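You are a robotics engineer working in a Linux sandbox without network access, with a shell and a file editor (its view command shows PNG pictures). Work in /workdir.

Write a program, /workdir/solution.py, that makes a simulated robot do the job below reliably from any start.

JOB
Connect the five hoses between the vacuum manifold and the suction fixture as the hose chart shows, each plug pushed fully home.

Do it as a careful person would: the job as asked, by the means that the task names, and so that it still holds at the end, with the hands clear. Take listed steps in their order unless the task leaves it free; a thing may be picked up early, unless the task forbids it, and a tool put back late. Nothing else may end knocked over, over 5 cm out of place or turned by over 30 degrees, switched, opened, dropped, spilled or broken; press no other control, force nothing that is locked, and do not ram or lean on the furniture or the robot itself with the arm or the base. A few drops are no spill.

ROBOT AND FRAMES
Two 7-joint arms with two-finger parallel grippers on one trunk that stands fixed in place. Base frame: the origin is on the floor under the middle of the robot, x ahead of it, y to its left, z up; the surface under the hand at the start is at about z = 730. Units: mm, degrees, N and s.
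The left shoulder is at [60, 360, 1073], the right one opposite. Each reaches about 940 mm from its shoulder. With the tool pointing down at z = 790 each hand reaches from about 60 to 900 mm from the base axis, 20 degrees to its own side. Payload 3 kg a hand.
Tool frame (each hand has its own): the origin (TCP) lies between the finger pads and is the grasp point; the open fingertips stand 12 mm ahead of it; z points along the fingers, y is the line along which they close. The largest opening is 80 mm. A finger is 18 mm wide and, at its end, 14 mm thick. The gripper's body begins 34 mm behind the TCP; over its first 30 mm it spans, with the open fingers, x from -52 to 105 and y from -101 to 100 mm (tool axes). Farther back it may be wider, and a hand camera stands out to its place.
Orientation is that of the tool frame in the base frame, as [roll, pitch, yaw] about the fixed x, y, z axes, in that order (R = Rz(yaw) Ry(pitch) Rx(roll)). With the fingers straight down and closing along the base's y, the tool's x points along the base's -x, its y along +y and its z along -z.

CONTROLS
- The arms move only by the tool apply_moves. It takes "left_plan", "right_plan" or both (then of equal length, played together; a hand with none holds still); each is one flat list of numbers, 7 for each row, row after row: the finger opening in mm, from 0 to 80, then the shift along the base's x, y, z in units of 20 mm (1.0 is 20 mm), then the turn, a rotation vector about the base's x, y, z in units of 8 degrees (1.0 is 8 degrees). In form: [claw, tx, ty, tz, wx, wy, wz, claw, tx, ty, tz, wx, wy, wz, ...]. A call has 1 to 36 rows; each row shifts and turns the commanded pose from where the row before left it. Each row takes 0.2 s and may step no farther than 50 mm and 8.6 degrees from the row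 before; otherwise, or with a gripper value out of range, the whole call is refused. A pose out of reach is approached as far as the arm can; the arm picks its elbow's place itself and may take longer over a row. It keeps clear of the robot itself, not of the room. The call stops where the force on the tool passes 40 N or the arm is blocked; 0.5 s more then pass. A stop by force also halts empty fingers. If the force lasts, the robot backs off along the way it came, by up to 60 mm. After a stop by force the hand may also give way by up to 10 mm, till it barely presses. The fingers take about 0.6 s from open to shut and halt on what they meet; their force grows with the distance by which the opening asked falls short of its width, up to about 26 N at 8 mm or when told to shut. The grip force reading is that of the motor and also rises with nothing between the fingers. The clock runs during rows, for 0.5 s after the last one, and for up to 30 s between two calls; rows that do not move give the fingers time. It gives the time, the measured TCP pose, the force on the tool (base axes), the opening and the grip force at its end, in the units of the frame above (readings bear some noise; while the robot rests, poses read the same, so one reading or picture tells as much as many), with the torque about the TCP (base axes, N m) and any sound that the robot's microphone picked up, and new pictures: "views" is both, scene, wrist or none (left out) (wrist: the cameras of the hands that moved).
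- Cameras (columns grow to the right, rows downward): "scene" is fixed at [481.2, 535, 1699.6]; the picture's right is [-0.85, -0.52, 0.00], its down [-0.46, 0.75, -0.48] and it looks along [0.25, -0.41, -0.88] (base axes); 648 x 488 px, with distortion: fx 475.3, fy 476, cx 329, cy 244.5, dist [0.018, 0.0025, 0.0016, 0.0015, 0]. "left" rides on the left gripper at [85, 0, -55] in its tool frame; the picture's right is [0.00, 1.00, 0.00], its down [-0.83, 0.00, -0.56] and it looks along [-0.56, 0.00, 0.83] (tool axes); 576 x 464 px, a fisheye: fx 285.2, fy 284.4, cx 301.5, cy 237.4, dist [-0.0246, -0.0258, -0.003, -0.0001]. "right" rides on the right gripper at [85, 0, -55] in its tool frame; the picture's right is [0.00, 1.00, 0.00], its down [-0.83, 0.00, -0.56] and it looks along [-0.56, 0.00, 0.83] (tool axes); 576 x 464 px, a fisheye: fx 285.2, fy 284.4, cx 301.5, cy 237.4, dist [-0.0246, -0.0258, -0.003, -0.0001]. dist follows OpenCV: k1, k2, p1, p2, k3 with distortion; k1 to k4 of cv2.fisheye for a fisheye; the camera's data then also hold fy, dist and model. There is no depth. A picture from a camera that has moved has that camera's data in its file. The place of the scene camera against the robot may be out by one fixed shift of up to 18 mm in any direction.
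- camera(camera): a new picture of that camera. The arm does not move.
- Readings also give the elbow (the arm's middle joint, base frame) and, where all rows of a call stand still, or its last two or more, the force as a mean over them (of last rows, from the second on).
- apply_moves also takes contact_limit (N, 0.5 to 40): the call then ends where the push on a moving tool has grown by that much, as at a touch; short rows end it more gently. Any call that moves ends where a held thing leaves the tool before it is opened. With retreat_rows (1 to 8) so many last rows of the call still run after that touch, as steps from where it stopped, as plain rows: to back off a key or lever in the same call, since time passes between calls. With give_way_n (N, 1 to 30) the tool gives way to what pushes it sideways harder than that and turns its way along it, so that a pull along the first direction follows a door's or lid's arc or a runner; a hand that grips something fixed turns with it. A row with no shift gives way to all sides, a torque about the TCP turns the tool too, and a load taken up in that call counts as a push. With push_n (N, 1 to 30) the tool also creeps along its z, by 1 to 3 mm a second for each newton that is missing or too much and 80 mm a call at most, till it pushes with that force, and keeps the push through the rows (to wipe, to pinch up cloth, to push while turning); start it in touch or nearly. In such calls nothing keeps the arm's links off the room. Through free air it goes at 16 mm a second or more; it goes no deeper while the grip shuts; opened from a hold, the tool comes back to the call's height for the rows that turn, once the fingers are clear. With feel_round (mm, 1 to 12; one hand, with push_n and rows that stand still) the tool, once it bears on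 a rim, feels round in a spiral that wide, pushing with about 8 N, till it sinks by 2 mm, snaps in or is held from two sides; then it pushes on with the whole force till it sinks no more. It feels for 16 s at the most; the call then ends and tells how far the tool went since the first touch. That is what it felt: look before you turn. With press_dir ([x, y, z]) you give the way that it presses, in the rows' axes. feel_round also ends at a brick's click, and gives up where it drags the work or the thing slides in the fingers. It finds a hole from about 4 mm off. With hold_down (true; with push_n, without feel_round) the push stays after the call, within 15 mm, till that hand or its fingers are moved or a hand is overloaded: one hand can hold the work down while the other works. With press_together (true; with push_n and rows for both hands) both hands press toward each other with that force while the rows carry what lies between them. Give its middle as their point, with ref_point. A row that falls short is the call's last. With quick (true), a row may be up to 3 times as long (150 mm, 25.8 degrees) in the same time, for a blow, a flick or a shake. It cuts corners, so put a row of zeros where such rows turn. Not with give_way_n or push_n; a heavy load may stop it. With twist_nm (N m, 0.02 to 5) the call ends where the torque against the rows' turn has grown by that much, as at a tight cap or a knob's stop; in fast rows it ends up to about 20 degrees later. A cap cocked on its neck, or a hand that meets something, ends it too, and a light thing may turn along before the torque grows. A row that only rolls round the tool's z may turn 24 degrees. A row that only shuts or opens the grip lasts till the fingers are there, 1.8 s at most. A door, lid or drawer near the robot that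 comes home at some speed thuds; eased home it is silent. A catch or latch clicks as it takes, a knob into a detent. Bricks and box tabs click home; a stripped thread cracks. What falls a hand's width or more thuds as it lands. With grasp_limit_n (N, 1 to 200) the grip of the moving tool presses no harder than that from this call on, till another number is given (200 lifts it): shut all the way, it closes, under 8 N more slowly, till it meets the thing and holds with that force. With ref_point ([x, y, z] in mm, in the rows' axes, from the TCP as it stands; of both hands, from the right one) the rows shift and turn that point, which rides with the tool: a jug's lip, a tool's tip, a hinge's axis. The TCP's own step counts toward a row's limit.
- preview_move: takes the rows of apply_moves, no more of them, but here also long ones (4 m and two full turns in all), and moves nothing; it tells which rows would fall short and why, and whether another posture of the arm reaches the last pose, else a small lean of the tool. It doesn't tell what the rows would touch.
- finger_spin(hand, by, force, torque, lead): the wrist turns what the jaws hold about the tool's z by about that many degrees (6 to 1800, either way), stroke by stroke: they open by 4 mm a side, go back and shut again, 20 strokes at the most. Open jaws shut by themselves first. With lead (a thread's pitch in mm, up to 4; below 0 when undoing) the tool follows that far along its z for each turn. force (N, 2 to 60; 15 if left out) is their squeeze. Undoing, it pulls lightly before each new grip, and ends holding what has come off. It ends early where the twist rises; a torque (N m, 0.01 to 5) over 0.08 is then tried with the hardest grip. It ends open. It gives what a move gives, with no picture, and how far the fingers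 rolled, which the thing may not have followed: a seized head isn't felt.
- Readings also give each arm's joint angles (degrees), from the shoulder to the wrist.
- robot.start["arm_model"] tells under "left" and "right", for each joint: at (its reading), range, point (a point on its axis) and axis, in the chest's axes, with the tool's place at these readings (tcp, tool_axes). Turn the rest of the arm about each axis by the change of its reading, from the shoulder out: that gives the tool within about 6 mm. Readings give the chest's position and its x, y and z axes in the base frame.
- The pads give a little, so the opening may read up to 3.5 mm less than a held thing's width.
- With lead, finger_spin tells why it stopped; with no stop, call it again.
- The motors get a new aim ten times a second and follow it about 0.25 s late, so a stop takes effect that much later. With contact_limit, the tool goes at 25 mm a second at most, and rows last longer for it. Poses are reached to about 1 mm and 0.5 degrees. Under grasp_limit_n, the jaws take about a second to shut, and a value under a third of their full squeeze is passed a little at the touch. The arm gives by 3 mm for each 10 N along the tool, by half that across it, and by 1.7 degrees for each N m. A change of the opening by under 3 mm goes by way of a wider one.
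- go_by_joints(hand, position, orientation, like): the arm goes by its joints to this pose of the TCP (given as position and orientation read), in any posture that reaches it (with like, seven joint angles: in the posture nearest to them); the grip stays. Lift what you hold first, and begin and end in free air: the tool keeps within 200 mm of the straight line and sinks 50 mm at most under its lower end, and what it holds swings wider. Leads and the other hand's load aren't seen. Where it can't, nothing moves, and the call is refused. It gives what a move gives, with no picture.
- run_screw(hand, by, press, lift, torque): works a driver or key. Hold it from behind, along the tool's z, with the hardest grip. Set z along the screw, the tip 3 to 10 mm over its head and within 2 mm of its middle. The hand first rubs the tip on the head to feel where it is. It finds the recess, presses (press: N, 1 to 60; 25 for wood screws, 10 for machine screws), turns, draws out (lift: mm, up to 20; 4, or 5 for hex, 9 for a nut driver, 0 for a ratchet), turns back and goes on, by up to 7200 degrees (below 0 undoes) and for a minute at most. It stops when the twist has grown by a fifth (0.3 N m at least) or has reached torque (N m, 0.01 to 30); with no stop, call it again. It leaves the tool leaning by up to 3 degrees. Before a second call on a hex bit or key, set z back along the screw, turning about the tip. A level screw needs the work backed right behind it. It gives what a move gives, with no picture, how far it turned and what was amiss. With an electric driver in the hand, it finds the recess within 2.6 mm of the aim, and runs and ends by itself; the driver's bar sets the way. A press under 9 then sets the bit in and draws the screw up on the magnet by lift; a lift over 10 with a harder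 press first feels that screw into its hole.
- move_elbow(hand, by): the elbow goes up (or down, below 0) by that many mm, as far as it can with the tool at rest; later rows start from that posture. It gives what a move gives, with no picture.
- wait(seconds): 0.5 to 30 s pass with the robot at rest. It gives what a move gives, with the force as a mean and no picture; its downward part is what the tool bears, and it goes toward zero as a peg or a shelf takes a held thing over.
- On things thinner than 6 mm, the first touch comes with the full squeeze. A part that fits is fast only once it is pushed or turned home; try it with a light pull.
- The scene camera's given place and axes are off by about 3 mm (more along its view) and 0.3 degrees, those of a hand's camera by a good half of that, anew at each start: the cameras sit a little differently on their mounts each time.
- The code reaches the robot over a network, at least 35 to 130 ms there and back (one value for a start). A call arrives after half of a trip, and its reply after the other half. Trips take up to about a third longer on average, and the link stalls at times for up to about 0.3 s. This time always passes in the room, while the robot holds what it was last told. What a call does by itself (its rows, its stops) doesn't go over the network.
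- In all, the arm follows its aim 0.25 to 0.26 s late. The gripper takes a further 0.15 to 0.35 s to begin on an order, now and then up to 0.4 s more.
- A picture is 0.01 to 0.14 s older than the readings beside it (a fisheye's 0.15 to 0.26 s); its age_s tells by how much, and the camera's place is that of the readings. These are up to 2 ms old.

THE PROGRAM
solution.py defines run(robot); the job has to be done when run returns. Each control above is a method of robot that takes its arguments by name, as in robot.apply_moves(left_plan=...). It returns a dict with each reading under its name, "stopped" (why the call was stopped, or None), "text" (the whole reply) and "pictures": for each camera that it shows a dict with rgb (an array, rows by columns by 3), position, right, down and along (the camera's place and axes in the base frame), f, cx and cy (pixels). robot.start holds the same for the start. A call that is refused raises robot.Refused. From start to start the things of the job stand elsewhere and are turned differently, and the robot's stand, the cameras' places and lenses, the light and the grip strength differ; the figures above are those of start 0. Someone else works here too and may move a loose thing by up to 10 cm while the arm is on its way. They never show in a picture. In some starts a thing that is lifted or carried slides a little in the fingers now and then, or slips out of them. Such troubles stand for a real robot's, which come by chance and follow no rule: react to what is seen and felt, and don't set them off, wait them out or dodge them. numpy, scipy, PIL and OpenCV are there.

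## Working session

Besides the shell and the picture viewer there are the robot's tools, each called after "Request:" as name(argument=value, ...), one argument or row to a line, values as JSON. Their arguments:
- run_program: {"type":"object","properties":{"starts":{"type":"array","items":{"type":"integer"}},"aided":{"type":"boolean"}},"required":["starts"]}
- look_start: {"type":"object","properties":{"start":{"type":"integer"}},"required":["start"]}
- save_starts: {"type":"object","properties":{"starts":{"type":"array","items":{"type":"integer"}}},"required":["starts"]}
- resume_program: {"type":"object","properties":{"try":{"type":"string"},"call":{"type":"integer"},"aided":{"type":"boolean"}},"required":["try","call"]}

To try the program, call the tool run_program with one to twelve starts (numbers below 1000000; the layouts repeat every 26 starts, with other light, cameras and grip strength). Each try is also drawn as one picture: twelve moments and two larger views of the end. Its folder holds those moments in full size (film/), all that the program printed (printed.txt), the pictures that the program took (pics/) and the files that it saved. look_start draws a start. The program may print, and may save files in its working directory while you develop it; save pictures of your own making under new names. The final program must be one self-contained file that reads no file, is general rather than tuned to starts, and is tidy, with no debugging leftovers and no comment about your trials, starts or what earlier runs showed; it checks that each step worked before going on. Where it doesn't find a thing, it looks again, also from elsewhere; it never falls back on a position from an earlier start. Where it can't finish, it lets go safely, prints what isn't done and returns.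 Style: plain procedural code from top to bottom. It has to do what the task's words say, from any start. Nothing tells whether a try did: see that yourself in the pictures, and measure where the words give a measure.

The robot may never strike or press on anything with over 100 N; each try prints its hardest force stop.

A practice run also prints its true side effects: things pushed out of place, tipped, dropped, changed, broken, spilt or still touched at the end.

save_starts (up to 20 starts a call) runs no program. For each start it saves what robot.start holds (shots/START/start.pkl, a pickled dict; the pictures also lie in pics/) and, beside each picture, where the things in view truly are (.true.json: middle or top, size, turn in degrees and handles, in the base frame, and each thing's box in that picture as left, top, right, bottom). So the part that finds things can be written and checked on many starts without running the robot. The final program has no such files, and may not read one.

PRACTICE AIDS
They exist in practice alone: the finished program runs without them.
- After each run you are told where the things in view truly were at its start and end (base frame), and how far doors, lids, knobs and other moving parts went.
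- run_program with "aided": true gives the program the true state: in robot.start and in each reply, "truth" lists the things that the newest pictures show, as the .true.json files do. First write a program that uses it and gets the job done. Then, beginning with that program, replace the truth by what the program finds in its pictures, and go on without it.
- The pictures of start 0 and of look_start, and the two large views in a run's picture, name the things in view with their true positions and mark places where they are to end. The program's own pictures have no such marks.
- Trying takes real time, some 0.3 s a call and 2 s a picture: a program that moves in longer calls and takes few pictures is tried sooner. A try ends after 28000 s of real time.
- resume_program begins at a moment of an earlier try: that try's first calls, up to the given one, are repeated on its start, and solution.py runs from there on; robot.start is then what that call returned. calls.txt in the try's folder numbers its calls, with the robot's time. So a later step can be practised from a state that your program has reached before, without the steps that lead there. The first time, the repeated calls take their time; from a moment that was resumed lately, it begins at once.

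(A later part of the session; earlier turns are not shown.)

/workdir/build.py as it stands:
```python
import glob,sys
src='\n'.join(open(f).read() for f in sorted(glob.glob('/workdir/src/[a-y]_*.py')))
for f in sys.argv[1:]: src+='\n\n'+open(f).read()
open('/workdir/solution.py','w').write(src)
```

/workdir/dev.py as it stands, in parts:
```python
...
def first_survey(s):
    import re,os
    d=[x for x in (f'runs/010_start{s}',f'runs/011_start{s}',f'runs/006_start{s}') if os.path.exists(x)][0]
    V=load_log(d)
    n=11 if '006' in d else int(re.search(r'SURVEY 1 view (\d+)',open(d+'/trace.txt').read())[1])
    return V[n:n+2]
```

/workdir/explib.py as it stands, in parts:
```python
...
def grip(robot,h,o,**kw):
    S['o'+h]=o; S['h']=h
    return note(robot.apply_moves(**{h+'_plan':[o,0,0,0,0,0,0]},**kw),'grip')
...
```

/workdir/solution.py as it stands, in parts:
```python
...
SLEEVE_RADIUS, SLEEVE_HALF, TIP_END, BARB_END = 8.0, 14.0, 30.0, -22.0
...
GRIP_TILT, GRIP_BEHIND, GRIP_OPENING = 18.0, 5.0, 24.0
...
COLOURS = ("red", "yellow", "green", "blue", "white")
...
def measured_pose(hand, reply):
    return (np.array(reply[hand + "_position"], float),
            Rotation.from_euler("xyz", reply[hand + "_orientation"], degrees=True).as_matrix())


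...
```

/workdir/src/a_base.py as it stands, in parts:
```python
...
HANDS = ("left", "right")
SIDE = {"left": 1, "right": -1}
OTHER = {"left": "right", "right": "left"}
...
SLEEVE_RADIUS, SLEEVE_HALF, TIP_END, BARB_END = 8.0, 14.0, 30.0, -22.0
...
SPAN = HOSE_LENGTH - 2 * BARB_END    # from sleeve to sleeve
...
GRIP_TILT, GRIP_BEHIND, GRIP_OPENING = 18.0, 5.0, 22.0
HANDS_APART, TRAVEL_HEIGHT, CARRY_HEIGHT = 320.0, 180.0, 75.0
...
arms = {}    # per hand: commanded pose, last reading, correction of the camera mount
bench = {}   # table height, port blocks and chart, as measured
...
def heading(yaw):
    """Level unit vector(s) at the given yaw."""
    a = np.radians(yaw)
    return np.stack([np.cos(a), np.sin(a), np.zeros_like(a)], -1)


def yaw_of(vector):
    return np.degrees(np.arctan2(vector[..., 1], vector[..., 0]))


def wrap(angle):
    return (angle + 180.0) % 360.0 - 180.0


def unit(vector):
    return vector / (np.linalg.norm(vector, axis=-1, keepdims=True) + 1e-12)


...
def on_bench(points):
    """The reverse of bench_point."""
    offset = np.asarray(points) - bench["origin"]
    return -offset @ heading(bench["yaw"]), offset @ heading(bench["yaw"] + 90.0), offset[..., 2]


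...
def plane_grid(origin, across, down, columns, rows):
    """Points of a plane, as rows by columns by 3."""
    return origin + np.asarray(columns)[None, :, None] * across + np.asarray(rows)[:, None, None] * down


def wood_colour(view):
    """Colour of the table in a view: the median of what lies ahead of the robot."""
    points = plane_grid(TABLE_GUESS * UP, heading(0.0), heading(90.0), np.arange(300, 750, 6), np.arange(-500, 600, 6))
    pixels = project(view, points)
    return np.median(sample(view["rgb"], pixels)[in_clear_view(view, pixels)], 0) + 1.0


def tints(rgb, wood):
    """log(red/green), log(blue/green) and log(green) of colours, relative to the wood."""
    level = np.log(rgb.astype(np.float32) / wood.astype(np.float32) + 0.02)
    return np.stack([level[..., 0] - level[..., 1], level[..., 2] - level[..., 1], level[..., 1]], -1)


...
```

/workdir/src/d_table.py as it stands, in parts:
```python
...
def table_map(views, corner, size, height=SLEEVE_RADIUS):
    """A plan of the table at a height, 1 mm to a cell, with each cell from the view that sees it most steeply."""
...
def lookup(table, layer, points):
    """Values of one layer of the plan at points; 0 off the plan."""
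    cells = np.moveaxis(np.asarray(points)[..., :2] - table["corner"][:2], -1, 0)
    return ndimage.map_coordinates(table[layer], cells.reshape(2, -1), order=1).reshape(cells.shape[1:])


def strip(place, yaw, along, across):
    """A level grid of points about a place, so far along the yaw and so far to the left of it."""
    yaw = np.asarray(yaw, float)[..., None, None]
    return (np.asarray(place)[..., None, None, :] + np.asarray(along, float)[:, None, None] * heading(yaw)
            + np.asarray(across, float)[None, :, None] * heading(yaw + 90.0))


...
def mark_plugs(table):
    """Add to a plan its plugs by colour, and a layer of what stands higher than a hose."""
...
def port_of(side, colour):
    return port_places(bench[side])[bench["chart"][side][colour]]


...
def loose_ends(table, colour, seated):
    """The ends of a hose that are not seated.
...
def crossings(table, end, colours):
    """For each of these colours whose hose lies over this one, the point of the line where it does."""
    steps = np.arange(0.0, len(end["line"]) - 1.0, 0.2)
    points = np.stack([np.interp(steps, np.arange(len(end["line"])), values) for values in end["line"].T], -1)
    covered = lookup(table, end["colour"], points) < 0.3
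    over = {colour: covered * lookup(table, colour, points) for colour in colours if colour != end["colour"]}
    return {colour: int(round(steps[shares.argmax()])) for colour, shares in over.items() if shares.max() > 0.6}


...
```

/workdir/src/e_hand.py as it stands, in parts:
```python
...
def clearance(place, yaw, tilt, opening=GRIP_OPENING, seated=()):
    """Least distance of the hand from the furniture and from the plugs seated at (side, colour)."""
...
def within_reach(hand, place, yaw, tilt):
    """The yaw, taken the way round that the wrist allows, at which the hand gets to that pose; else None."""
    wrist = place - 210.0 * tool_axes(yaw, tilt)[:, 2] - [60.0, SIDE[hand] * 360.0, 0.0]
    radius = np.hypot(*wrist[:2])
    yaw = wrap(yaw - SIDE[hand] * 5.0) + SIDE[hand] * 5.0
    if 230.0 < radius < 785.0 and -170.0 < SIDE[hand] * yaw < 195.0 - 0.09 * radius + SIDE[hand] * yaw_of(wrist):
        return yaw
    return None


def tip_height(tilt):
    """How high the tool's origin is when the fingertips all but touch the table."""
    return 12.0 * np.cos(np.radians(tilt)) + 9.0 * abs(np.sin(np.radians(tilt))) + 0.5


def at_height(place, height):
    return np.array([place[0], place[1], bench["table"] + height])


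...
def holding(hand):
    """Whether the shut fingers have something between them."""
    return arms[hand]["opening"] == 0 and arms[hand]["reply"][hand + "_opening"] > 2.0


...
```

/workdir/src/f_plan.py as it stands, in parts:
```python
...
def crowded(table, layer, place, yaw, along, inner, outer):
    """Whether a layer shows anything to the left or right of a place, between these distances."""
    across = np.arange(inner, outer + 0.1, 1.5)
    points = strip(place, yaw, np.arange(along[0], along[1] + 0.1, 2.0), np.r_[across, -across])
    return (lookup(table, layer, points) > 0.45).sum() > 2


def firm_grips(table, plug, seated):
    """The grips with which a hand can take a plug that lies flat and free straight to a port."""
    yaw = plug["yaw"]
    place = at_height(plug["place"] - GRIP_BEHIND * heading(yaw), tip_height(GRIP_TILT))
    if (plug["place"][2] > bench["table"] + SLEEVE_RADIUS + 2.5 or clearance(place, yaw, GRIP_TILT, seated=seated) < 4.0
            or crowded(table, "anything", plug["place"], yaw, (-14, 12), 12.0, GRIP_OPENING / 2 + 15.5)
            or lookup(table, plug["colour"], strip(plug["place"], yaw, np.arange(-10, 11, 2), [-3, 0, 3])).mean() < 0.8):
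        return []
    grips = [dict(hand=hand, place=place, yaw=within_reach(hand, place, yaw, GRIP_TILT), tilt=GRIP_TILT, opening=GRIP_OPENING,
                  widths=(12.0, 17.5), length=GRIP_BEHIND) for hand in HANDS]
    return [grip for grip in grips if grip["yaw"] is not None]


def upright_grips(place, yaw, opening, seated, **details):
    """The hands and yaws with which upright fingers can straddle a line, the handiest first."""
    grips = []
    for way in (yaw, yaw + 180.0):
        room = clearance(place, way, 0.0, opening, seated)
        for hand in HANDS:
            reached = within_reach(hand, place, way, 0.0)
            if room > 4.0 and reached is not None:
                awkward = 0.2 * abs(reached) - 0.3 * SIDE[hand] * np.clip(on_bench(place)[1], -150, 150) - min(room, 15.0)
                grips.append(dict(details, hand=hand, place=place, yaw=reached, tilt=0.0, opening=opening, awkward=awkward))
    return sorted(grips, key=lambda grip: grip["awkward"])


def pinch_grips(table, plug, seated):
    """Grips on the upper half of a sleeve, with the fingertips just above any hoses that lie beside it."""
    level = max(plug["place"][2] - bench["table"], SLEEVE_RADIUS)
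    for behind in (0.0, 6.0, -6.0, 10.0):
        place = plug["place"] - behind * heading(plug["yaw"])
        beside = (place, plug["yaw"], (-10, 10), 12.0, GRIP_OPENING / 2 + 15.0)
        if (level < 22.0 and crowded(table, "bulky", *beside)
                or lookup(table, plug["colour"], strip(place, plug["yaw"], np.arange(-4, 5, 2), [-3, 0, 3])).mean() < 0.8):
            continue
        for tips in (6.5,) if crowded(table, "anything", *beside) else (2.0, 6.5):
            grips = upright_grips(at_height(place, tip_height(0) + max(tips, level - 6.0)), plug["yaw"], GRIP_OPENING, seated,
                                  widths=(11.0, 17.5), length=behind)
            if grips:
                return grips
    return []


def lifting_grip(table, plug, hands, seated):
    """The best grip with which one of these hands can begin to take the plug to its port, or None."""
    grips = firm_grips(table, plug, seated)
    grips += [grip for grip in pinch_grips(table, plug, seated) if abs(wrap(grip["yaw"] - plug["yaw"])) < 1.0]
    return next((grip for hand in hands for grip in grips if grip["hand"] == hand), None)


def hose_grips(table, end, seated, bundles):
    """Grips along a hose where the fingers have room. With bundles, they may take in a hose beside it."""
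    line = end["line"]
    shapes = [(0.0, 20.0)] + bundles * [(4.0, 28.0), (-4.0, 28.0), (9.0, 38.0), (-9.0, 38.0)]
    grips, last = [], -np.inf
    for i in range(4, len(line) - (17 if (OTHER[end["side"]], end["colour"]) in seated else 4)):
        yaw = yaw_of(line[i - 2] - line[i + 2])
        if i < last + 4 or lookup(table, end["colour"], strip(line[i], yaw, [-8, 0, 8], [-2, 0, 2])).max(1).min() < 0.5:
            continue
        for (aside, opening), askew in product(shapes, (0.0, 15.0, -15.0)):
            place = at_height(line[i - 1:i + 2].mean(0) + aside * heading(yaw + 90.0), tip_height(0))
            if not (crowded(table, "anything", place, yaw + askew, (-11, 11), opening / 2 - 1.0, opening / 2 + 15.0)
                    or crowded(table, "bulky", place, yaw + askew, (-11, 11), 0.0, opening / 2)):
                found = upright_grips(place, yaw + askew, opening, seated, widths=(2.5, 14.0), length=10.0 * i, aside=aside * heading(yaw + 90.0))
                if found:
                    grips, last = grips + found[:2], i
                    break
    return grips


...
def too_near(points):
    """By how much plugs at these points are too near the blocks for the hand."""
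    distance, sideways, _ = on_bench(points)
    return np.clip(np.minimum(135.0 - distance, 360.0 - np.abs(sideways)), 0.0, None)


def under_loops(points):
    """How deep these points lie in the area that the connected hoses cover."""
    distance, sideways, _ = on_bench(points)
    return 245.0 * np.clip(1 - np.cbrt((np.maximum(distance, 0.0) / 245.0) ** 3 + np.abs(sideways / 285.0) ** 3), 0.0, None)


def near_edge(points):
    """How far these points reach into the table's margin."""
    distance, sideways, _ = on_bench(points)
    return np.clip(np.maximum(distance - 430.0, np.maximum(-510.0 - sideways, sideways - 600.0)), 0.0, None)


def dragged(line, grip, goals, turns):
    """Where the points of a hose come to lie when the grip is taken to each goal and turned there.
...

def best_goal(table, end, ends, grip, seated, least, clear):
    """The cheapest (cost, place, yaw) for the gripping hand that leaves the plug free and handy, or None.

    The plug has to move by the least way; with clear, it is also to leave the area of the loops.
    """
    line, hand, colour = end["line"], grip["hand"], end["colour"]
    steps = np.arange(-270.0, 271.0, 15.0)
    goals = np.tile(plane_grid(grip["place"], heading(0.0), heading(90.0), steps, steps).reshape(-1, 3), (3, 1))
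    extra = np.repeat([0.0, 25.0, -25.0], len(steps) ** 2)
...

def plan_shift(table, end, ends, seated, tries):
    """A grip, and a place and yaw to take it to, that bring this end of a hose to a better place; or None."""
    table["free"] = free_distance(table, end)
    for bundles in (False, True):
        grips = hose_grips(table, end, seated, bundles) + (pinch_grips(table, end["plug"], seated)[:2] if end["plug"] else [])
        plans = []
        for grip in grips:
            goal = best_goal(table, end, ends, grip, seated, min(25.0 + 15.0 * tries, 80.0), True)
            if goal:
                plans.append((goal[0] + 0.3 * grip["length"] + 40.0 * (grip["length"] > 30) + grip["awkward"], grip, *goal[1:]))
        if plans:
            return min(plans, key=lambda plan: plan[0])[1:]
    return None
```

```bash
    """Look at the plugs in the ports and push home any that stand off. Gives those that are home."""
    for round_ in range(4):
        gaps = port_gaps(robot, sorted(seated))
        seated -= {key for key, gap in gaps.items() if gap is None}
        short = [key for key in sorted(seated) if gaps[key] > HOME_GAP]
        if not short or round_ == 3:
            return seated - set(short)
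        for side, colour in short:
            push_again(robot, side, side, colour, gaps[side, colour])
            let_go(robot, side)


def describe_ends(table, seated, tries):
    """All loose ends, each with the hoses that lie over it and the grip, if any, with which it can be connected."""
    ends = [end for colour in COLOURS for end in loose_ends(table, colour, seated)]
    for end in ends:
        end["under"] = crossings(table, end, {other["colour"] for other in ends})
        end["tries"] = tries.get(end["key"], 0)
        hands = [end["side"]]
        if (OTHER[end["side"]], end["colour"]) in seated and within_reach(OTHER[end["side"]], port_of(*end["key"]), bench["yaw"], GRIP_TILT) is not None:
            hands.append(OTHER[end["side"]])
        end["grip"] = end["plug"] and lifting_grip(table, end["plug"], hands, seated)
    return ends


def hose_order(ends):
    """The loose hoses as lists of their ends: a half-connected one first, then the innermost, then the topmost."""
    def rank(hose):
        inner = [on_bench(end["place"])[0] for end in hose if under_loops(end["place"]) > 0 or too_near(end["place"]) > 30.0]
        outer = 300.0 + 0.5 * on_bench(hose[0]["line"])[0].mean() + 80.0 * len(hose[0]["under"])
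        return min(inner, default=outer) - 500.0 * (len(hose) == 1) + 40.0 * max(sum(end["tries"] for end in hose) - 4, 0)

    hoses = [[end for end in ends if end["colour"] == colour] for colour in COLOURS]
    return sorted((hose for hose in hoses if hose), key=rank)


def next_step(table, ends, seated):
    """What to do next: (ends to connect, None), (the end to shift, its plan) or None."""
    for hose in hose_order(ends):
        in_the_way = [end for end in ends if end["colour"] != hose[0]["colour"] and end["tries"] < 5
                      and (under_loops(end["place"]) > 0 or too_near(end["place"]) > 30.0 and not end["grip"])]
        unready = [end for end in hose if not end["grip"] or end["tries"] % 3 == 2]
        if len(hose) == 2 and on_bench(hose[0]["place"])[1] - on_bench(hose[1]["place"])[1] < HANDS_APART:
            unready = hose
        at_edge = [end for end in ends if near_edge(end["line"][:28]).max() > 25.0 and end["tries"] < 5]
        queue = at_edge + sorted(in_the_way + unready, key=lambda end: 150.0 * len(end["under"]) + 40.0 * end["tries"] - on_bench(end["place"])[0])
        for end in queue:
            plan = plan_shift(table, end, ends, seated, end["tries"])
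            if plan:
                return [end], plan
        ready = [end for end in hose if end["grip"]]
        if ready:
            return ready[:1] if unready == hose else ready, None
    return None


def run(robot):
    wake_arms(robot)
    port_views = measure_blocks(robot)
    if port_views is None or not read_chart(robot, port_views):
        print("Not done: no hose is connected, since the ports or the chart could not be read.")
        return
    wanted = {(side, colour) for side in HANDS for colour in COLOURS}
    seated, home, tries, variant = set(), set(), {}, 0
    for _ in range(MAX_STEPS):
        table = survey(robot, variant)
        ends = describe_ends(table, seated, tries)
        step = next_step(table, ends, seated)
        if step is None:
            variant += 1
            if variant > 5:
                break
            continue
        chosen, plan = step
        for end in chosen:
            tries[end["key"]] = end["tries"] + 1
        if plan:
            shift_hose(robot, chosen[0], *plan, seated)
        else:
            connect(robot, table, chosen, ends, seated)
            home = check_ports(robot, seated) if seated else home
        if seated == wanted:
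            break
    travel(robot, {hand: survey_pose(hand) for hand in HANDS})
    for side, colour in sorted(wanted - home):
        print(f"Not done: the {colour} hose is not fully connected to the {'manifold' if side == 'left' else 'fixture'}.")
E
sed -i 's/^from functools import lru_cache/from functools import lru_cache\nfrom itertools import product/; s/^HANDS_APART, TRAVEL_HEIGHT, CARRY_HEIGHT = .*/&\nHOME_GAP, MAX_STEPS = 1.5, 45/' src/a_base.py
cat > t6.py <<'E'
exec(open('dev.py').read())
import time
def show(views,seated=set(),tries={},label='',sc=2.8):
    table=mark_plugs(table_map(views,bench["origin"][:2]-[530.0,600.0],(730,1300)))
    for h in HANDS: arms[h].update(opening=22.)
    t=time.time(); ends=describe_ends(table,seated,tries); st=next_step(table,ends,seated)
    im=ortho(views,sc,label); P=lambda p:opx(p,sc)
    for e in ends:
        cv2.circle(im,P(e['place']),9,(255,0,255) if not e['plug'] else (255,0,0) if not e['grip'] else (0,120,0) if e['grip']['tilt'] else (255,140,0),1)
        if e['side']=='left':
            for c,i in e['under'].items(): cv2.circle(im,P(e['line'][i]),3,(0,0,0),1)
    if st and st[1]:
        e=st[0][0]; g,goal,yaw=st[1]
        af=dragged(e['line'],g,goal[None],np.array([yaw-g['yaw']]))[0]
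        cv2.polylines(im,[np.array([P(p) for p in af])],False,PAL[e['colour']],1); cv2.circle(im,P(af[0]),4,PAL[e['colour']],-1)
        cv2.arrowedLine(im,P(g['place']),P(goal),(0,0,0),1,tipLength=0.1)
    elif st:
        for e in st[0]: cv2.circle(im,P(e['place']),13,(0,0,0),2)
    return im,time.time()-t,len(ends)
if __name__=='__main__':
    ims=[]
    for s in range(26):
        V=first_survey(s)
        if s==15:
            for v in V: arms[v['hand']]['wood']=wood_colour(v); v['tints']=tints(v['rgb'],arms[v['hand']]['wood'])
        im,t,n=show(V,label=s); im=im[:175].copy(); cv2.putText(im,str(s),(3,20),0,0.7,(0,0,0),2); ims.append(im); print(s,round(t,1),n,end=' | ')
    mont(ims,4,'v/a.png')
E
python3 t6.py
```

```text
0 2.9 10 | 1 4.3 10 | 2 2.6 10 | 3 2.7 10 | 4 5.4 10 | 5 3.9 10 | 6 4.7 10 | 7 2.6 10 | 8 5.3 10 | 9 3.6 10 | 10 1.9 10 | 11 2.8 10 | 12 3.5 10 | 13 4.7 10 | 14 3.6 10 | 15 3.7 10 | 16 2.5 10 | 17 4.3 10 | 18 2.1 10 | 19 1.7 10 | 20 3.2 10 | 21 1.9 10 | 22 3.8 10 | 23 3.1 10 | 24 5.3 10 | 25 4.8 10 | 
```

View /workdir/v/a.png

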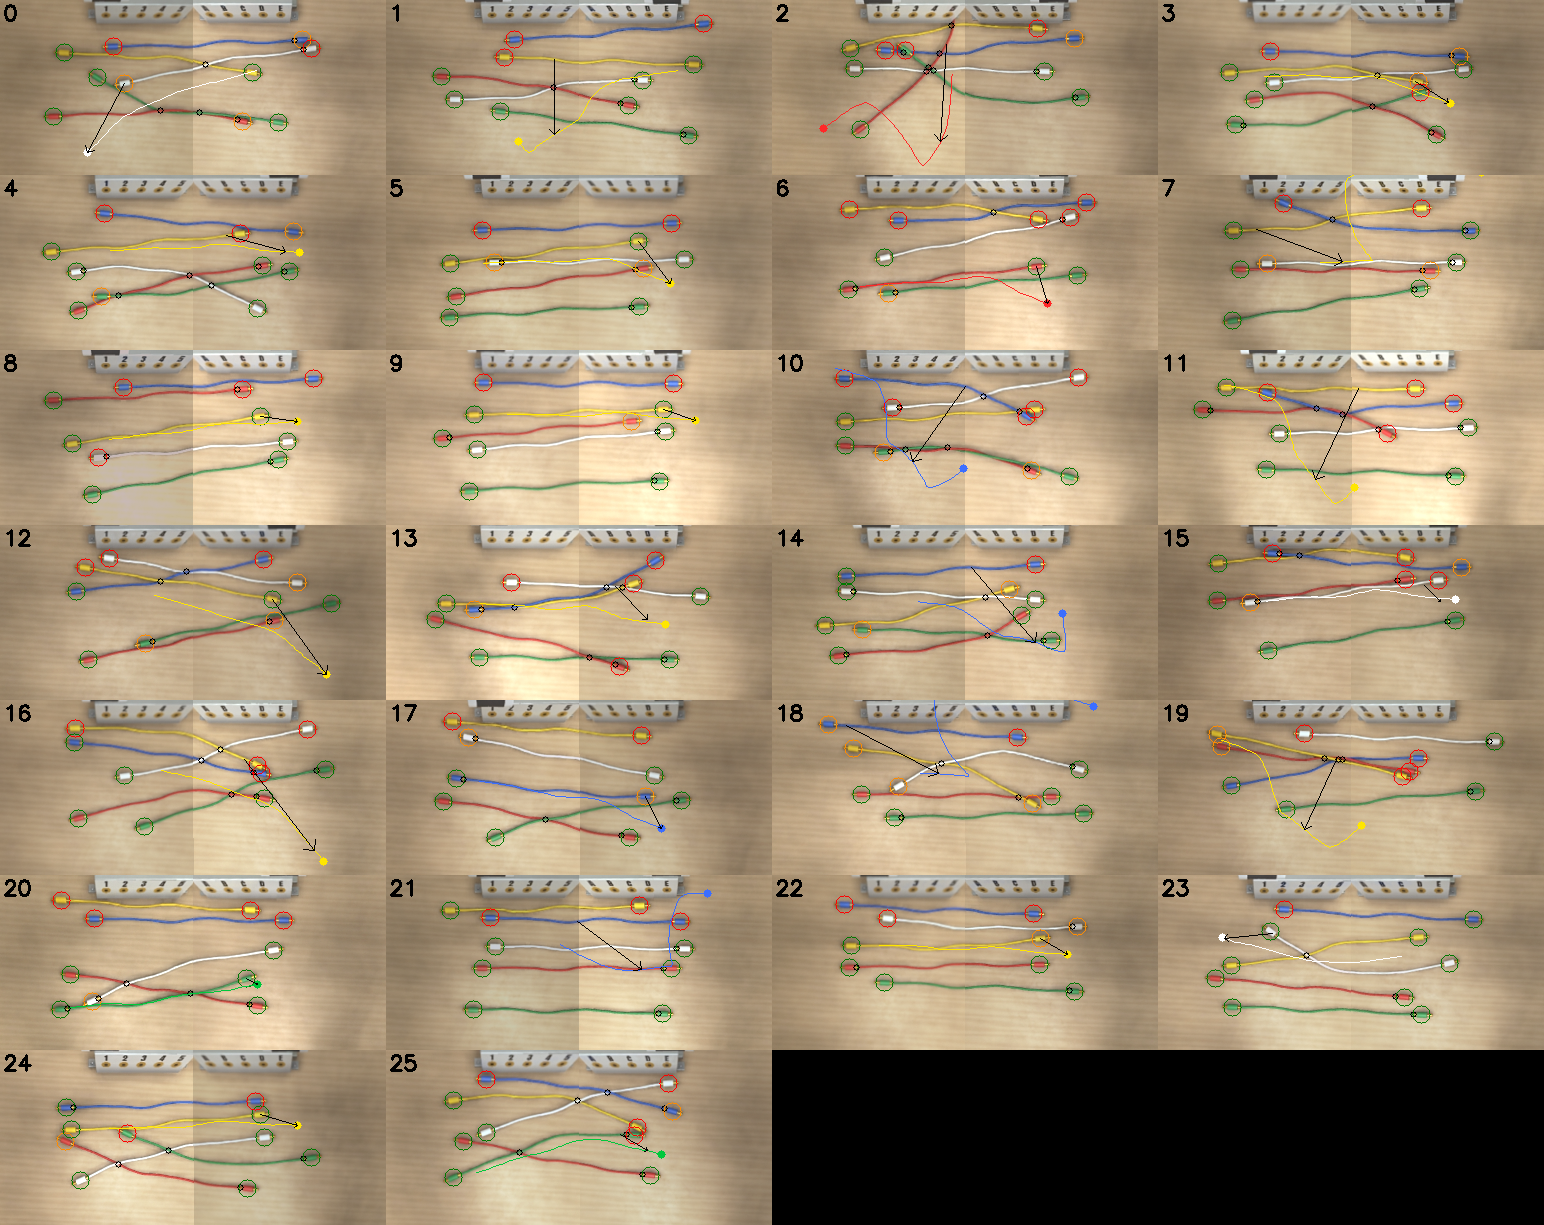

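```bash
cd /workdir && python3 - <<'E'
p='src/d_table.py'; s=open(p).read()
s=s.replace('''    """For each of these colours whose hose lies over this one, the point of the line where it does."""
    steps = np.arange(0.0, len(end["line"]) - 1.0, 0.2)
''','''    """For each of these colours whose hose lies over this end's part of its own, the point of the line where it does."""
    steps = np.r_[0.0:1.1:0.2, 2.8:36.0:0.2]
''')
open(p,'w').write(s)
p='src/f_plan.py'; s=open(p).read()
a=s.index('def best_goal'); b=s.index('def plan_shift')
s=s[:a]+'''def goals_for(line, grip):
    """Places and turns to try for a grip: swings of the end for a grip near the plug, else pulls away from the blocks."""
    if grip["length"] > NEAR_PLUG:
        ways = np.arange(80.0, 271.0, 15.0)[:, None, None] * heading(bench["yaw"] + 180.0 + np.arange(-30.0, 31.0, 10.0))
        return grip["place"] + ways.reshape(-1, 3), np.zeros(ways.size // 3), np.zeros(ways.size // 3)
    steps = np.arange(-228.0, 229.0, 12.0)
    goals = np.tile(plane_grid(grip["place"], heading(0.0), heading(90.0), steps, steps).reshape(-1, 3), (3, 1))
    forced = np.repeat([0.0, 25.0, -25.0], len(steps) ** 2)
    pivot = line[int(grip["length"] / 10) + 26]
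    return goals, 1.2 * wrap(yaw_of(goals - pivot) - yaw_of(grip["place"] - pivot)) + forced, forced


def best_goal(table, end, ends, grip, seated, least, clear):
    """The cheapest (cost, place, yaw) for the gripping hand that leaves the plug free and handy, or None.

    The grip has to move by the least way; with clear, the plug is also to leave the area of the loops.
    """
    line, hand, colour, near = end["line"], grip["hand"], end["colour"], grip["length"] <= NEAR_PLUG
    goals, turns, forced = goals_for(line, grip)
    after = dragged(line, grip, goals, turns)
    plugs, yaws, far_ends = after[:, 0], yaw_of(after[:, 0] - after[:, 2]), after[:, -1]
    ways, travelled = np.linalg.norm((after - line)[..., :2], axis=-1), np.linalg.norm(goals - grip["place"], axis=1)
    pushed = sum(np.maximum(np.linalg.norm(grip["place"] - point) - np.linalg.norm(goals - point, axis=1), 0.0)
                 for point in ([line[-1]] if near else line[[0, -1]]))
    costs = (0.5 * travelled + 1.5 * np.abs(forced) + 2.0 * pushed + 10.0 * near_edge(after).max(1)
             + 5.0 * too_near(plugs) + 2.0 * too_near(after).mean(1))
    if near:
        room = lookup(table, "free", strip(plugs, yaws, [-25.0, -10.0, 5.0, 20.0], [0.0])).min((1, 2))
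        costs += 2.5 * np.maximum(48.0 - room, 0.0) + (not clear) * 20.0 * np.maximum(32.0 - room, 0.0)
        costs += clear * 4.0 * under_loops(plugs + 25.0 * unit(bench["origin"] - plugs))
    if (OTHER[end["side"]], colour) in seated:
        costs[np.linalg.norm(goals - port_of(OTHER[end["side"]], colour), axis=1) > SPAN - grip["length"] - 90.0] = np.inf
    else:
        apart = SIDE[end["side"]] * (on_bench(plugs)[1] - on_bench(far_ends)[1])
        costs += 2.0 * np.maximum(HANDS_APART + 40.0 - apart, 0.0) + (5.0 if holding(OTHER[hand]) else 0.6 * near) * ways[:, -1]
        costs += sum(3.0 * near * np.maximum(bad(far_ends) - bad(line[-1]), 0.0) for bad in (too_near, under_loops))
    for other, i in end["under"].items():
        outermost = max(on_bench(over["line"])[0].max() for over in ends if over["colour"] == other)
        outward = on_bench(after[:, i])[0] - on_bench(line[i])[0]
        costs += 0.4 * ways[:, i] + 5.0 * np.clip(outermost + 0.7 * outward - 440.0, 0.0, np.maximum(outward, 0.0))
    costs[travelled < least] = np.inf
    for i in np.argsort(costs)[:min(np.isfinite(costs).sum(), 400)]:
        yaw = grip["yaw"] + turns[i]
        reached = within_reach(hand, goals[i], yaw, 0.0)
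        handy = not near or all(within_reach(end["side"], plugs[i], yaws[i] + error, GRIP_TILT) is not None for error in (-10.0, 10.0))
        if handy and reached is not None and abs(reached - yaw) < 1.0 and clearance(goals[i], yaw, 0.0, 30.0, seated) > 8.0:
            return costs[i] + 0.6 * grip["length"] + 40.0 * (grip["length"] > SLEEVE_HALF) + 250.0 * (not near) + grip["awkward"], goals[i], yaw
    return None


'''+s[b:]
s=s.replace('''plans.append((goal[0] + 0.3 * grip["length"] + 40.0 * (grip["length"] > 30) + grip["awkward"], grip, *goal[1:]))''','''plans.append((goal[0], grip, *goal[1:]))''')
open(p,'w').write(s)
p='src/h_main.py'; s=open(p).read()
s=s.replace('80.0 * len(hose[0]["under"])','80.0 * len({colour for end in hose for colour in end["under"]})')
open(p,'w').write(s)
E
sed -i 's/^HOME_GAP, MAX_STEPS = 1.5, 45/HOME_GAP, NEAR_PLUG, MAX_STEPS = 1.5, 120.0, 45/' src/a_base.py
cat > t7.py <<'E'
exec(open('dev.py').read())
ims=[]
for s,c,k in ((8,'white',0),(11,'red',1),(24,'green',0),(15,'white',1),(6,'yellow',0)):
    V=first_survey(s)
    if s==15:
        for v in V: arms[v['hand']]['wood']=wood_colour(v); v['tints']=tints(v['rgb'],arms[v['hand']]['wood'])
    T=mark_plugs(table_map(V,bench["origin"][:2]-[530.0,600.0],(730,1300)))
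    e=loose_ends(T,c,set())[k]; p=e['plug']; y=p['yaw']
    print(s,c,np.round(on_bench(p['place'])),round(y),'own',lookup(T,c,strip(p['place'],y,np.arange(-10,11,2),[-3,0,3])).mean().round(2),'any',crowded(T,'anything',p['place'],y,(-14,12),12.,26.5),'bulky',crowded(T,'bulky',p['place'],y,(-10,10),12.,26.),
      'clr',round(clearance(at_height(p['place'],14.7),y,18.)),round(clearance(at_height(p['place'],14.7),y,0.)),[within_reach(h,p['place'],y,18.) for h in HANDS])
E
python3 t7.py; python3 t6.py >/dev/null
```

```text
8 white [239. 264.   8.] 95 own 0.6 any False bulky False clr 134 136 [95.15655126494681, 95.15655126494681]
11 red [175. -99.   8.] -118 own 1.0 any True bulky False clr 61 76 [-118.29914756564642, None]
24 green [174. 186.   8.] 65 own 1.0 any True bulky True clr 79 74 [64.85061073677048, 64.85061073677048]
15 white [  92. -244.    8.] -85 own 1.0 any False bulky False clr -9 -10 [None, -85.07708394738813]
6 yellow [ 35. 323.   8.] 93 own 1.0 any False bulky False clr -9 0 [93.40784994589421, None]
```

View /workdir/v/a.png

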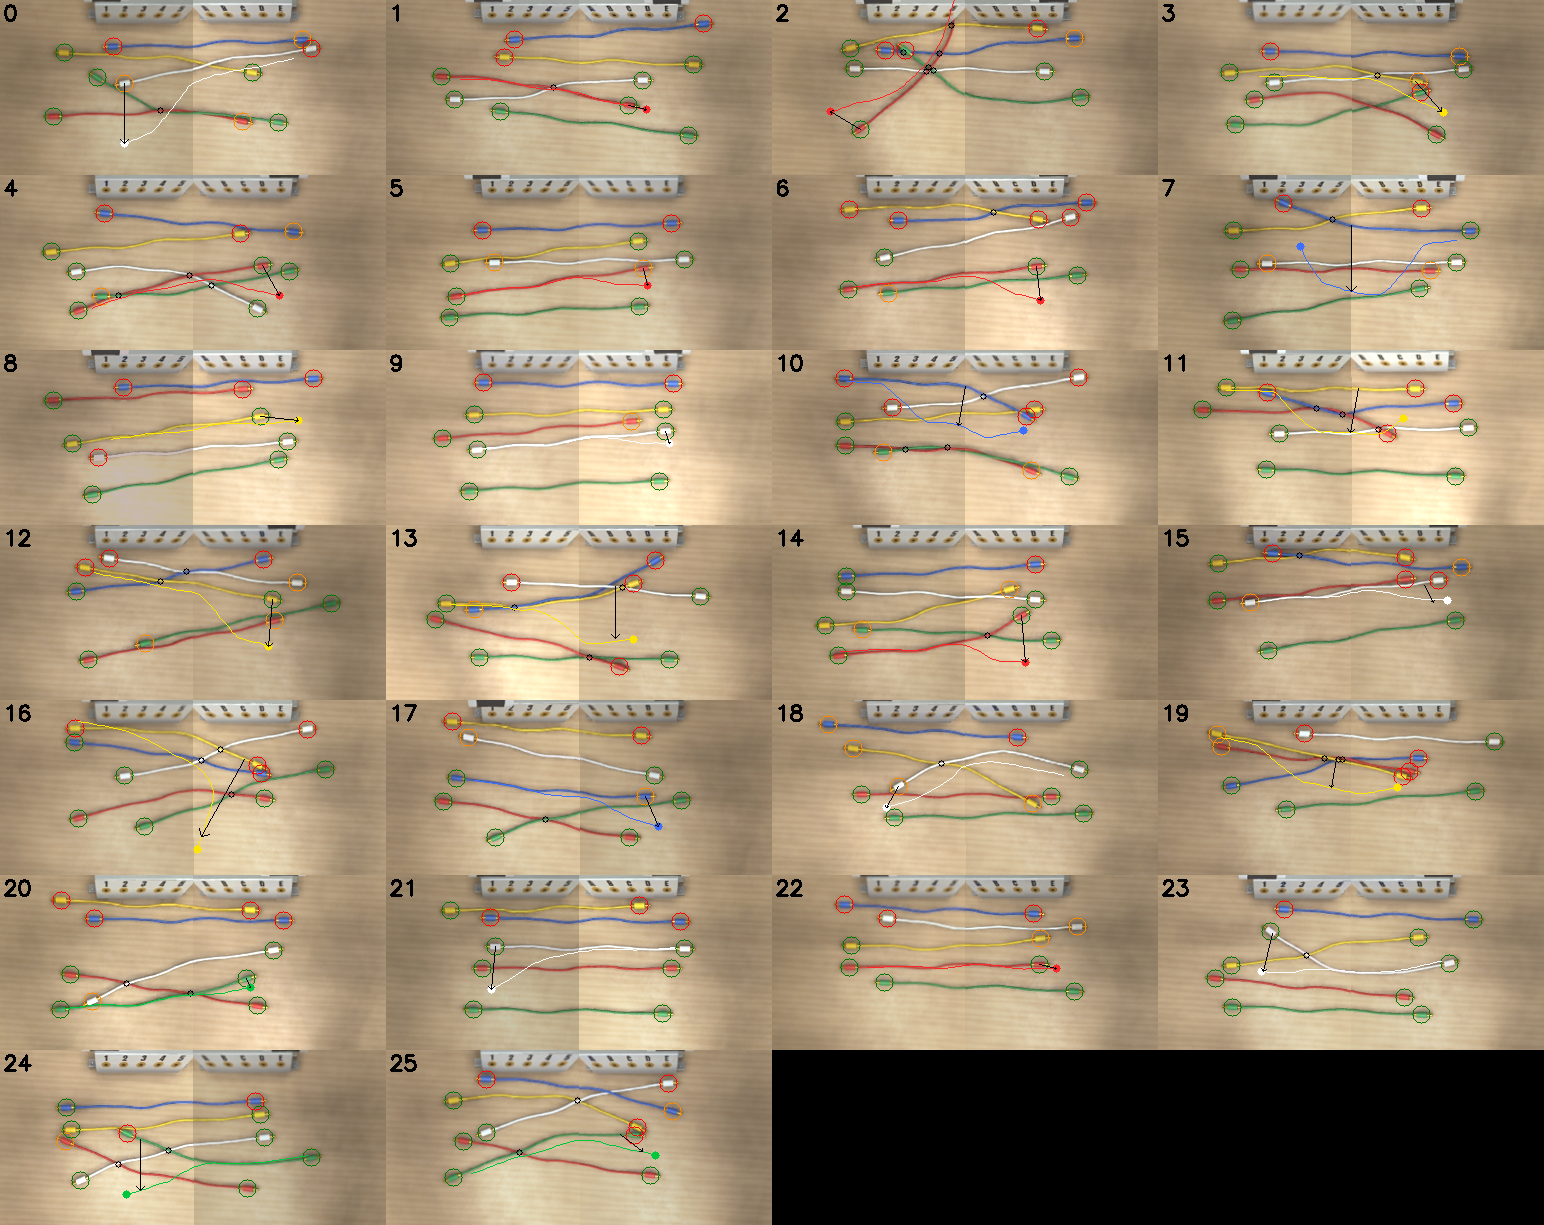

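```bash
cd /workdir && python3 - <<'E'
p='src/f_plan.py'; s=open(p).read()
a=s.index('def firm_grips'); b=s.index('def upright_grips')
s=s[:a]+'''def covered(table, plug, along):
    """Whether a hose of another colour lies over this stretch of a plug's sleeve."""
    points = strip(plug["place"], plug["yaw"], np.arange(along[0], along[1] + 0.1, 2.0), [-3.0, 0.0, 3.0])
    return any((lookup(table, colour, points) > lookup(table, plug["colour"], points) + 0.3).sum() > 2 for colour in COLOURS)


def firm_grip(table, plug, hand, seated):
    """The grip with which the hand can take a plug that lies flat and free straight to a port, or None.

    Where the wrist does not turn far enough, the fingers come askew and turn the plug as they shut.
    """
    place = at_height(plug["place"] - GRIP_BEHIND * heading(plug["yaw"]), tip_height(GRIP_TILT))
    if plug["place"][2] > bench["table"] + SLEEVE_RADIUS + 2.5 or covered(table, plug, (-12, 12)):
        return None
    for askew in (0.0, 10.0, 20.0):
        yaw, opening = within_reach(hand, place, plug["yaw"] - SIDE[hand] * askew, GRIP_TILT), GRIP_OPENING + 0.35 * askew
        if (yaw is not None and clearance(place, yaw, GRIP_TILT, opening, seated) > 4.0
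                and not crowded(table, "anything", place, yaw, (-9, 13), opening / 2 + 1.5, opening / 2 + 15.5)):
            return dict(hand=hand, place=place, yaw=yaw, tilt=GRIP_TILT, opening=opening, widths=(12.0, 17.5), length=GRIP_BEHIND)
    return None


'''+s[b:]
s=s.replace('''        if (level < 22.0 and crowded(table, "bulky", *beside)
                or lookup(table, plug["colour"], strip(place, plug["yaw"], np.arange(-4, 5, 2), [-3, 0, 3])).mean() < 0.8):
''','''        if level < 22.0 and crowded(table, "bulky", *beside) or covered(table, plug, (-behind - 6, -behind + 6)):
''')
a=s.index('    grips = firm_grips'); b=s.index('def hose_grips')
s=s[:a]+'''    pinches = [grip for grip in pinch_grips(table, plug, seated) if abs(wrap(grip["yaw"] - plug["yaw"])) < 1.0]
    for hand in hands:
        grip = firm_grip(table, plug, hand, seated) or next((grip for grip in pinches if grip["hand"] == hand), None)
        if grip:
            return grip
    return None


'''+s[b:]
s=s.replace('''        handy = not near or all(within_reach(end["side"], plugs[i], yaws[i] + error, GRIP_TILT) is not None for error in (-10.0, 10.0))
''','''        handy = not near or within_reach(end["side"], plugs[i], yaws[i], GRIP_TILT) is not None
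''')
s=s.replace("under_loops(plugs + 25.0 * unit","under_loops(plugs + 10.0 * unit")
s=s.replace("        for tips in (6.5,) if crowded(table, \"anything\", *beside) else (2.0, 6.5):","        for tips in (6.5,) if crowded(table, \"anything\", *beside) else (2.0, 6.5):")
open(p,'w').write(s)
p='src/h_main.py'; s=open(p).read()
s=s.replace('under_loops(end["place"]) > 0','under_loops(end["place"]) > 20.0')
open(p,'w').write(s)
p='src/e_hand.py'; s=open(p).read()
s=s.replace('195.0 - 0.09','199.0 - 0.09')
open(p,'w').write(s)
E
cat > dbg.py <<'E'
import pickle as _pk, time as _tm, traceback as _tb
_LOG=[]; _N=[0]; _OUT=[]; _T=[0]; _TRUTH={}; _STATE={}
def _p(*a):
    _OUT.append(' '.join(str(x) for x in a)); open('trace.txt','w').write('\n'.join(_OUT)+'\n')
def _r(v,n=0): return np.round(np.asarray(v,float),n).astype(float if n else int).tolist()
def _b(p,n=0): return _r(on_bench(p),n)
class _Robot:
    def __init__(s,r): s.r=r; s.start=r.start; s.n=0; s.last=None
    def __getattr__(s,k):
        def f(**a):
            s.n+=1; s.last=getattr(s.r,k)(**a); _T[0]=(s.n,s.last.get('t')); return s.last
        return f
_look=look
def look(robot,hand):
    v=_look(robot,hand); _TRUTH[len(_LOG)]=robot.last.get('truth'); _LOG.append((hand,{k:x for k,x in v.items() if k!='tints'},arms[hand]['at'],arms[hand]['at_axes'])); return v
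_tr=take_reading
def take_reading(hand,reply,resume):
    miss=np.linalg.norm(measured_pose(hand,reply)[0]-arms[hand]['aim']) if 'aim' in arms[hand] else 0
    _tr(hand,reply,resume); st=reply.get('stopped') or ''
    if (st or miss>8) and 'origin' in bench:
        st=st.split(': ',1)[-1][:60].replace('the force on the tool changed by as much as was asked','touch').split(';')[0]
        _p('     .',hand,_b(arms[hand]['at'],1),st or 'SHORT %.0f'%miss,*[v for k,v in reply.items() if 'heard' in k or 'went' in k],'F',_r(reply[hand+'_force']),'o',reply[hand+'_opening'])
_sv=survey
def survey(robot,variant):
    t=_sv(robot,variant); _N[0]+=1; _p('SURVEY',_N[0],'view',len(_LOG)-2,'call,t',_T[0]); return t
_ns=next_step
def next_step(table,ends,seated):
    _STATE[_N[0]]=(set(seated),{e['key']:e['tries'] for e in ends})
    _p('  ends',' '.join(e['side'][0]+e['colour'][0]+('?' if not e['plug'] else '-' if not e['grip'] else '' if e['grip']['tilt'] else '^')+'(%d,%d)'%tuple(_b(e['place'])[:2]) for e in ends))
    return _ns(table,ends,seated)
_cn=connect
def connect(robot,table,chosen,ends,seated):
    _p(' connect',chosen[0]['colour'],[(e['side'],e['grip']['hand'],_r(e['grip']['yaw'])) for e in chosen]); _cn(robot,table,chosen,ends,seated)
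_sh=shift_hose
def shift_hose(robot,end,grip,goal,yaw,seated):
    _p(' shift',end['key'],grip['hand'],'len',grip['length'],'open',grip['opening'],_b(grip['place']),_r(grip['yaw']),'to',_b(goal)[:2],_r(yaw)); _sh(robot,end,grip,goal,yaw,seated)
_lp=locate_plug
def locate_plug(views,plug):
    r=_lp(views,plug); _p('   located view',len(_LOG)-2,r and (_b(r['place'],1),'moved',_r((r['place']-plug['place'])[:2],1),_r(wrap(r['yaw']-plug['yaw'])))); return r
_tk=take
def take(robot,grip):
    r=_tk(robot,grip); _p('   take',grip['hand'],r,'tilt',grip['tilt'],'h',_b(grip['place'],1)[2],_SH[0]); _SH[0]=None; return r
_SH=[None]
_so=set_opening
def set_opening(robot,hand,o):
    r=_so(robot,hand,o)
    if o==0: _SH[0]=('shut',r,'at',_b(arms[hand]['at'],1))
    return r
_rg=regrip
def regrip(robot,grip,goal,yaw):
    r=_rg(robot,grip,goal,yaw); _p('   regrip',r,_b(goal)[:2],_r(yaw),_SH[0]); return r
_pu=push
def push(robot,hand,side,radius):
    if radius==4.0: look(robot,hand)
    return _pu(robot,hand,side,radius)
_pi=plug_in
def plug_in(robot,hand,side,colour):
    r=_pi(robot,hand,side,colour); _p('   plug_in',side,colour,r); return r
_pa=push_again
def push_again(robot,hand,side,colour,gap):
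    r=_pa(robot,hand,side,colour,gap); _p('   AGAIN',side,colour,r,_SH[0]); return r
_pg=port_gaps
def port_gaps(robot,keys):
    r=_pg(robot,keys); _p('  gaps view',len(_LOG)-2,' '.join(f'{s[0]}{c[0]}:{g}' for (s,c),g in r.items())); return r
_fb=fit_blocks
def fit_blocks(b,v):
    r=_fb(b,v); _p('fit',r); return r
_run=run
def run(robot):
    try: _run(_Robot(robot))
    except Exception: _p('CRASH',_tb.format_exc()); raise
    finally:
        _pk.dump((_LOG,bench,{h:(arms[h]['mount'],arms[h]['wood']) for h in HANDS}),open('log.pkl','wb')); _pk.dump((_TRUTH,_STATE),open('truth.pkl','wb'))
E
python3 t6.py; python3 build.py dbg.py; python3 -m pyflakes solution.py 2>&1 | grep -v redefinition | head
```

```text
0 1.5 10 | 1 0.8 10 | 2 1.2 10 | 3 1.1 10 | 4 1.2 10 | 5 1.3 10 | 6 1.6 10 | 7 0.8 10 | 8 1.3 10 | 9 1.3 10 | 10 0.8 10 | 11 0.8 10 | 12 1.4 10 | 13 0.9 10 | 14 1.1 10 | 15 1.0 10 | 16 1.0 10 | 17 1.3 10 | 18 1.2 10 | 19 0.8 10 | 20 1.3 10 | 21 1.4 10 | 22 1.2 10 | 23 1.2 10 | 24 1.2 10 | 25 1.2 10 | 
python3.13: No module named pyflakes
```

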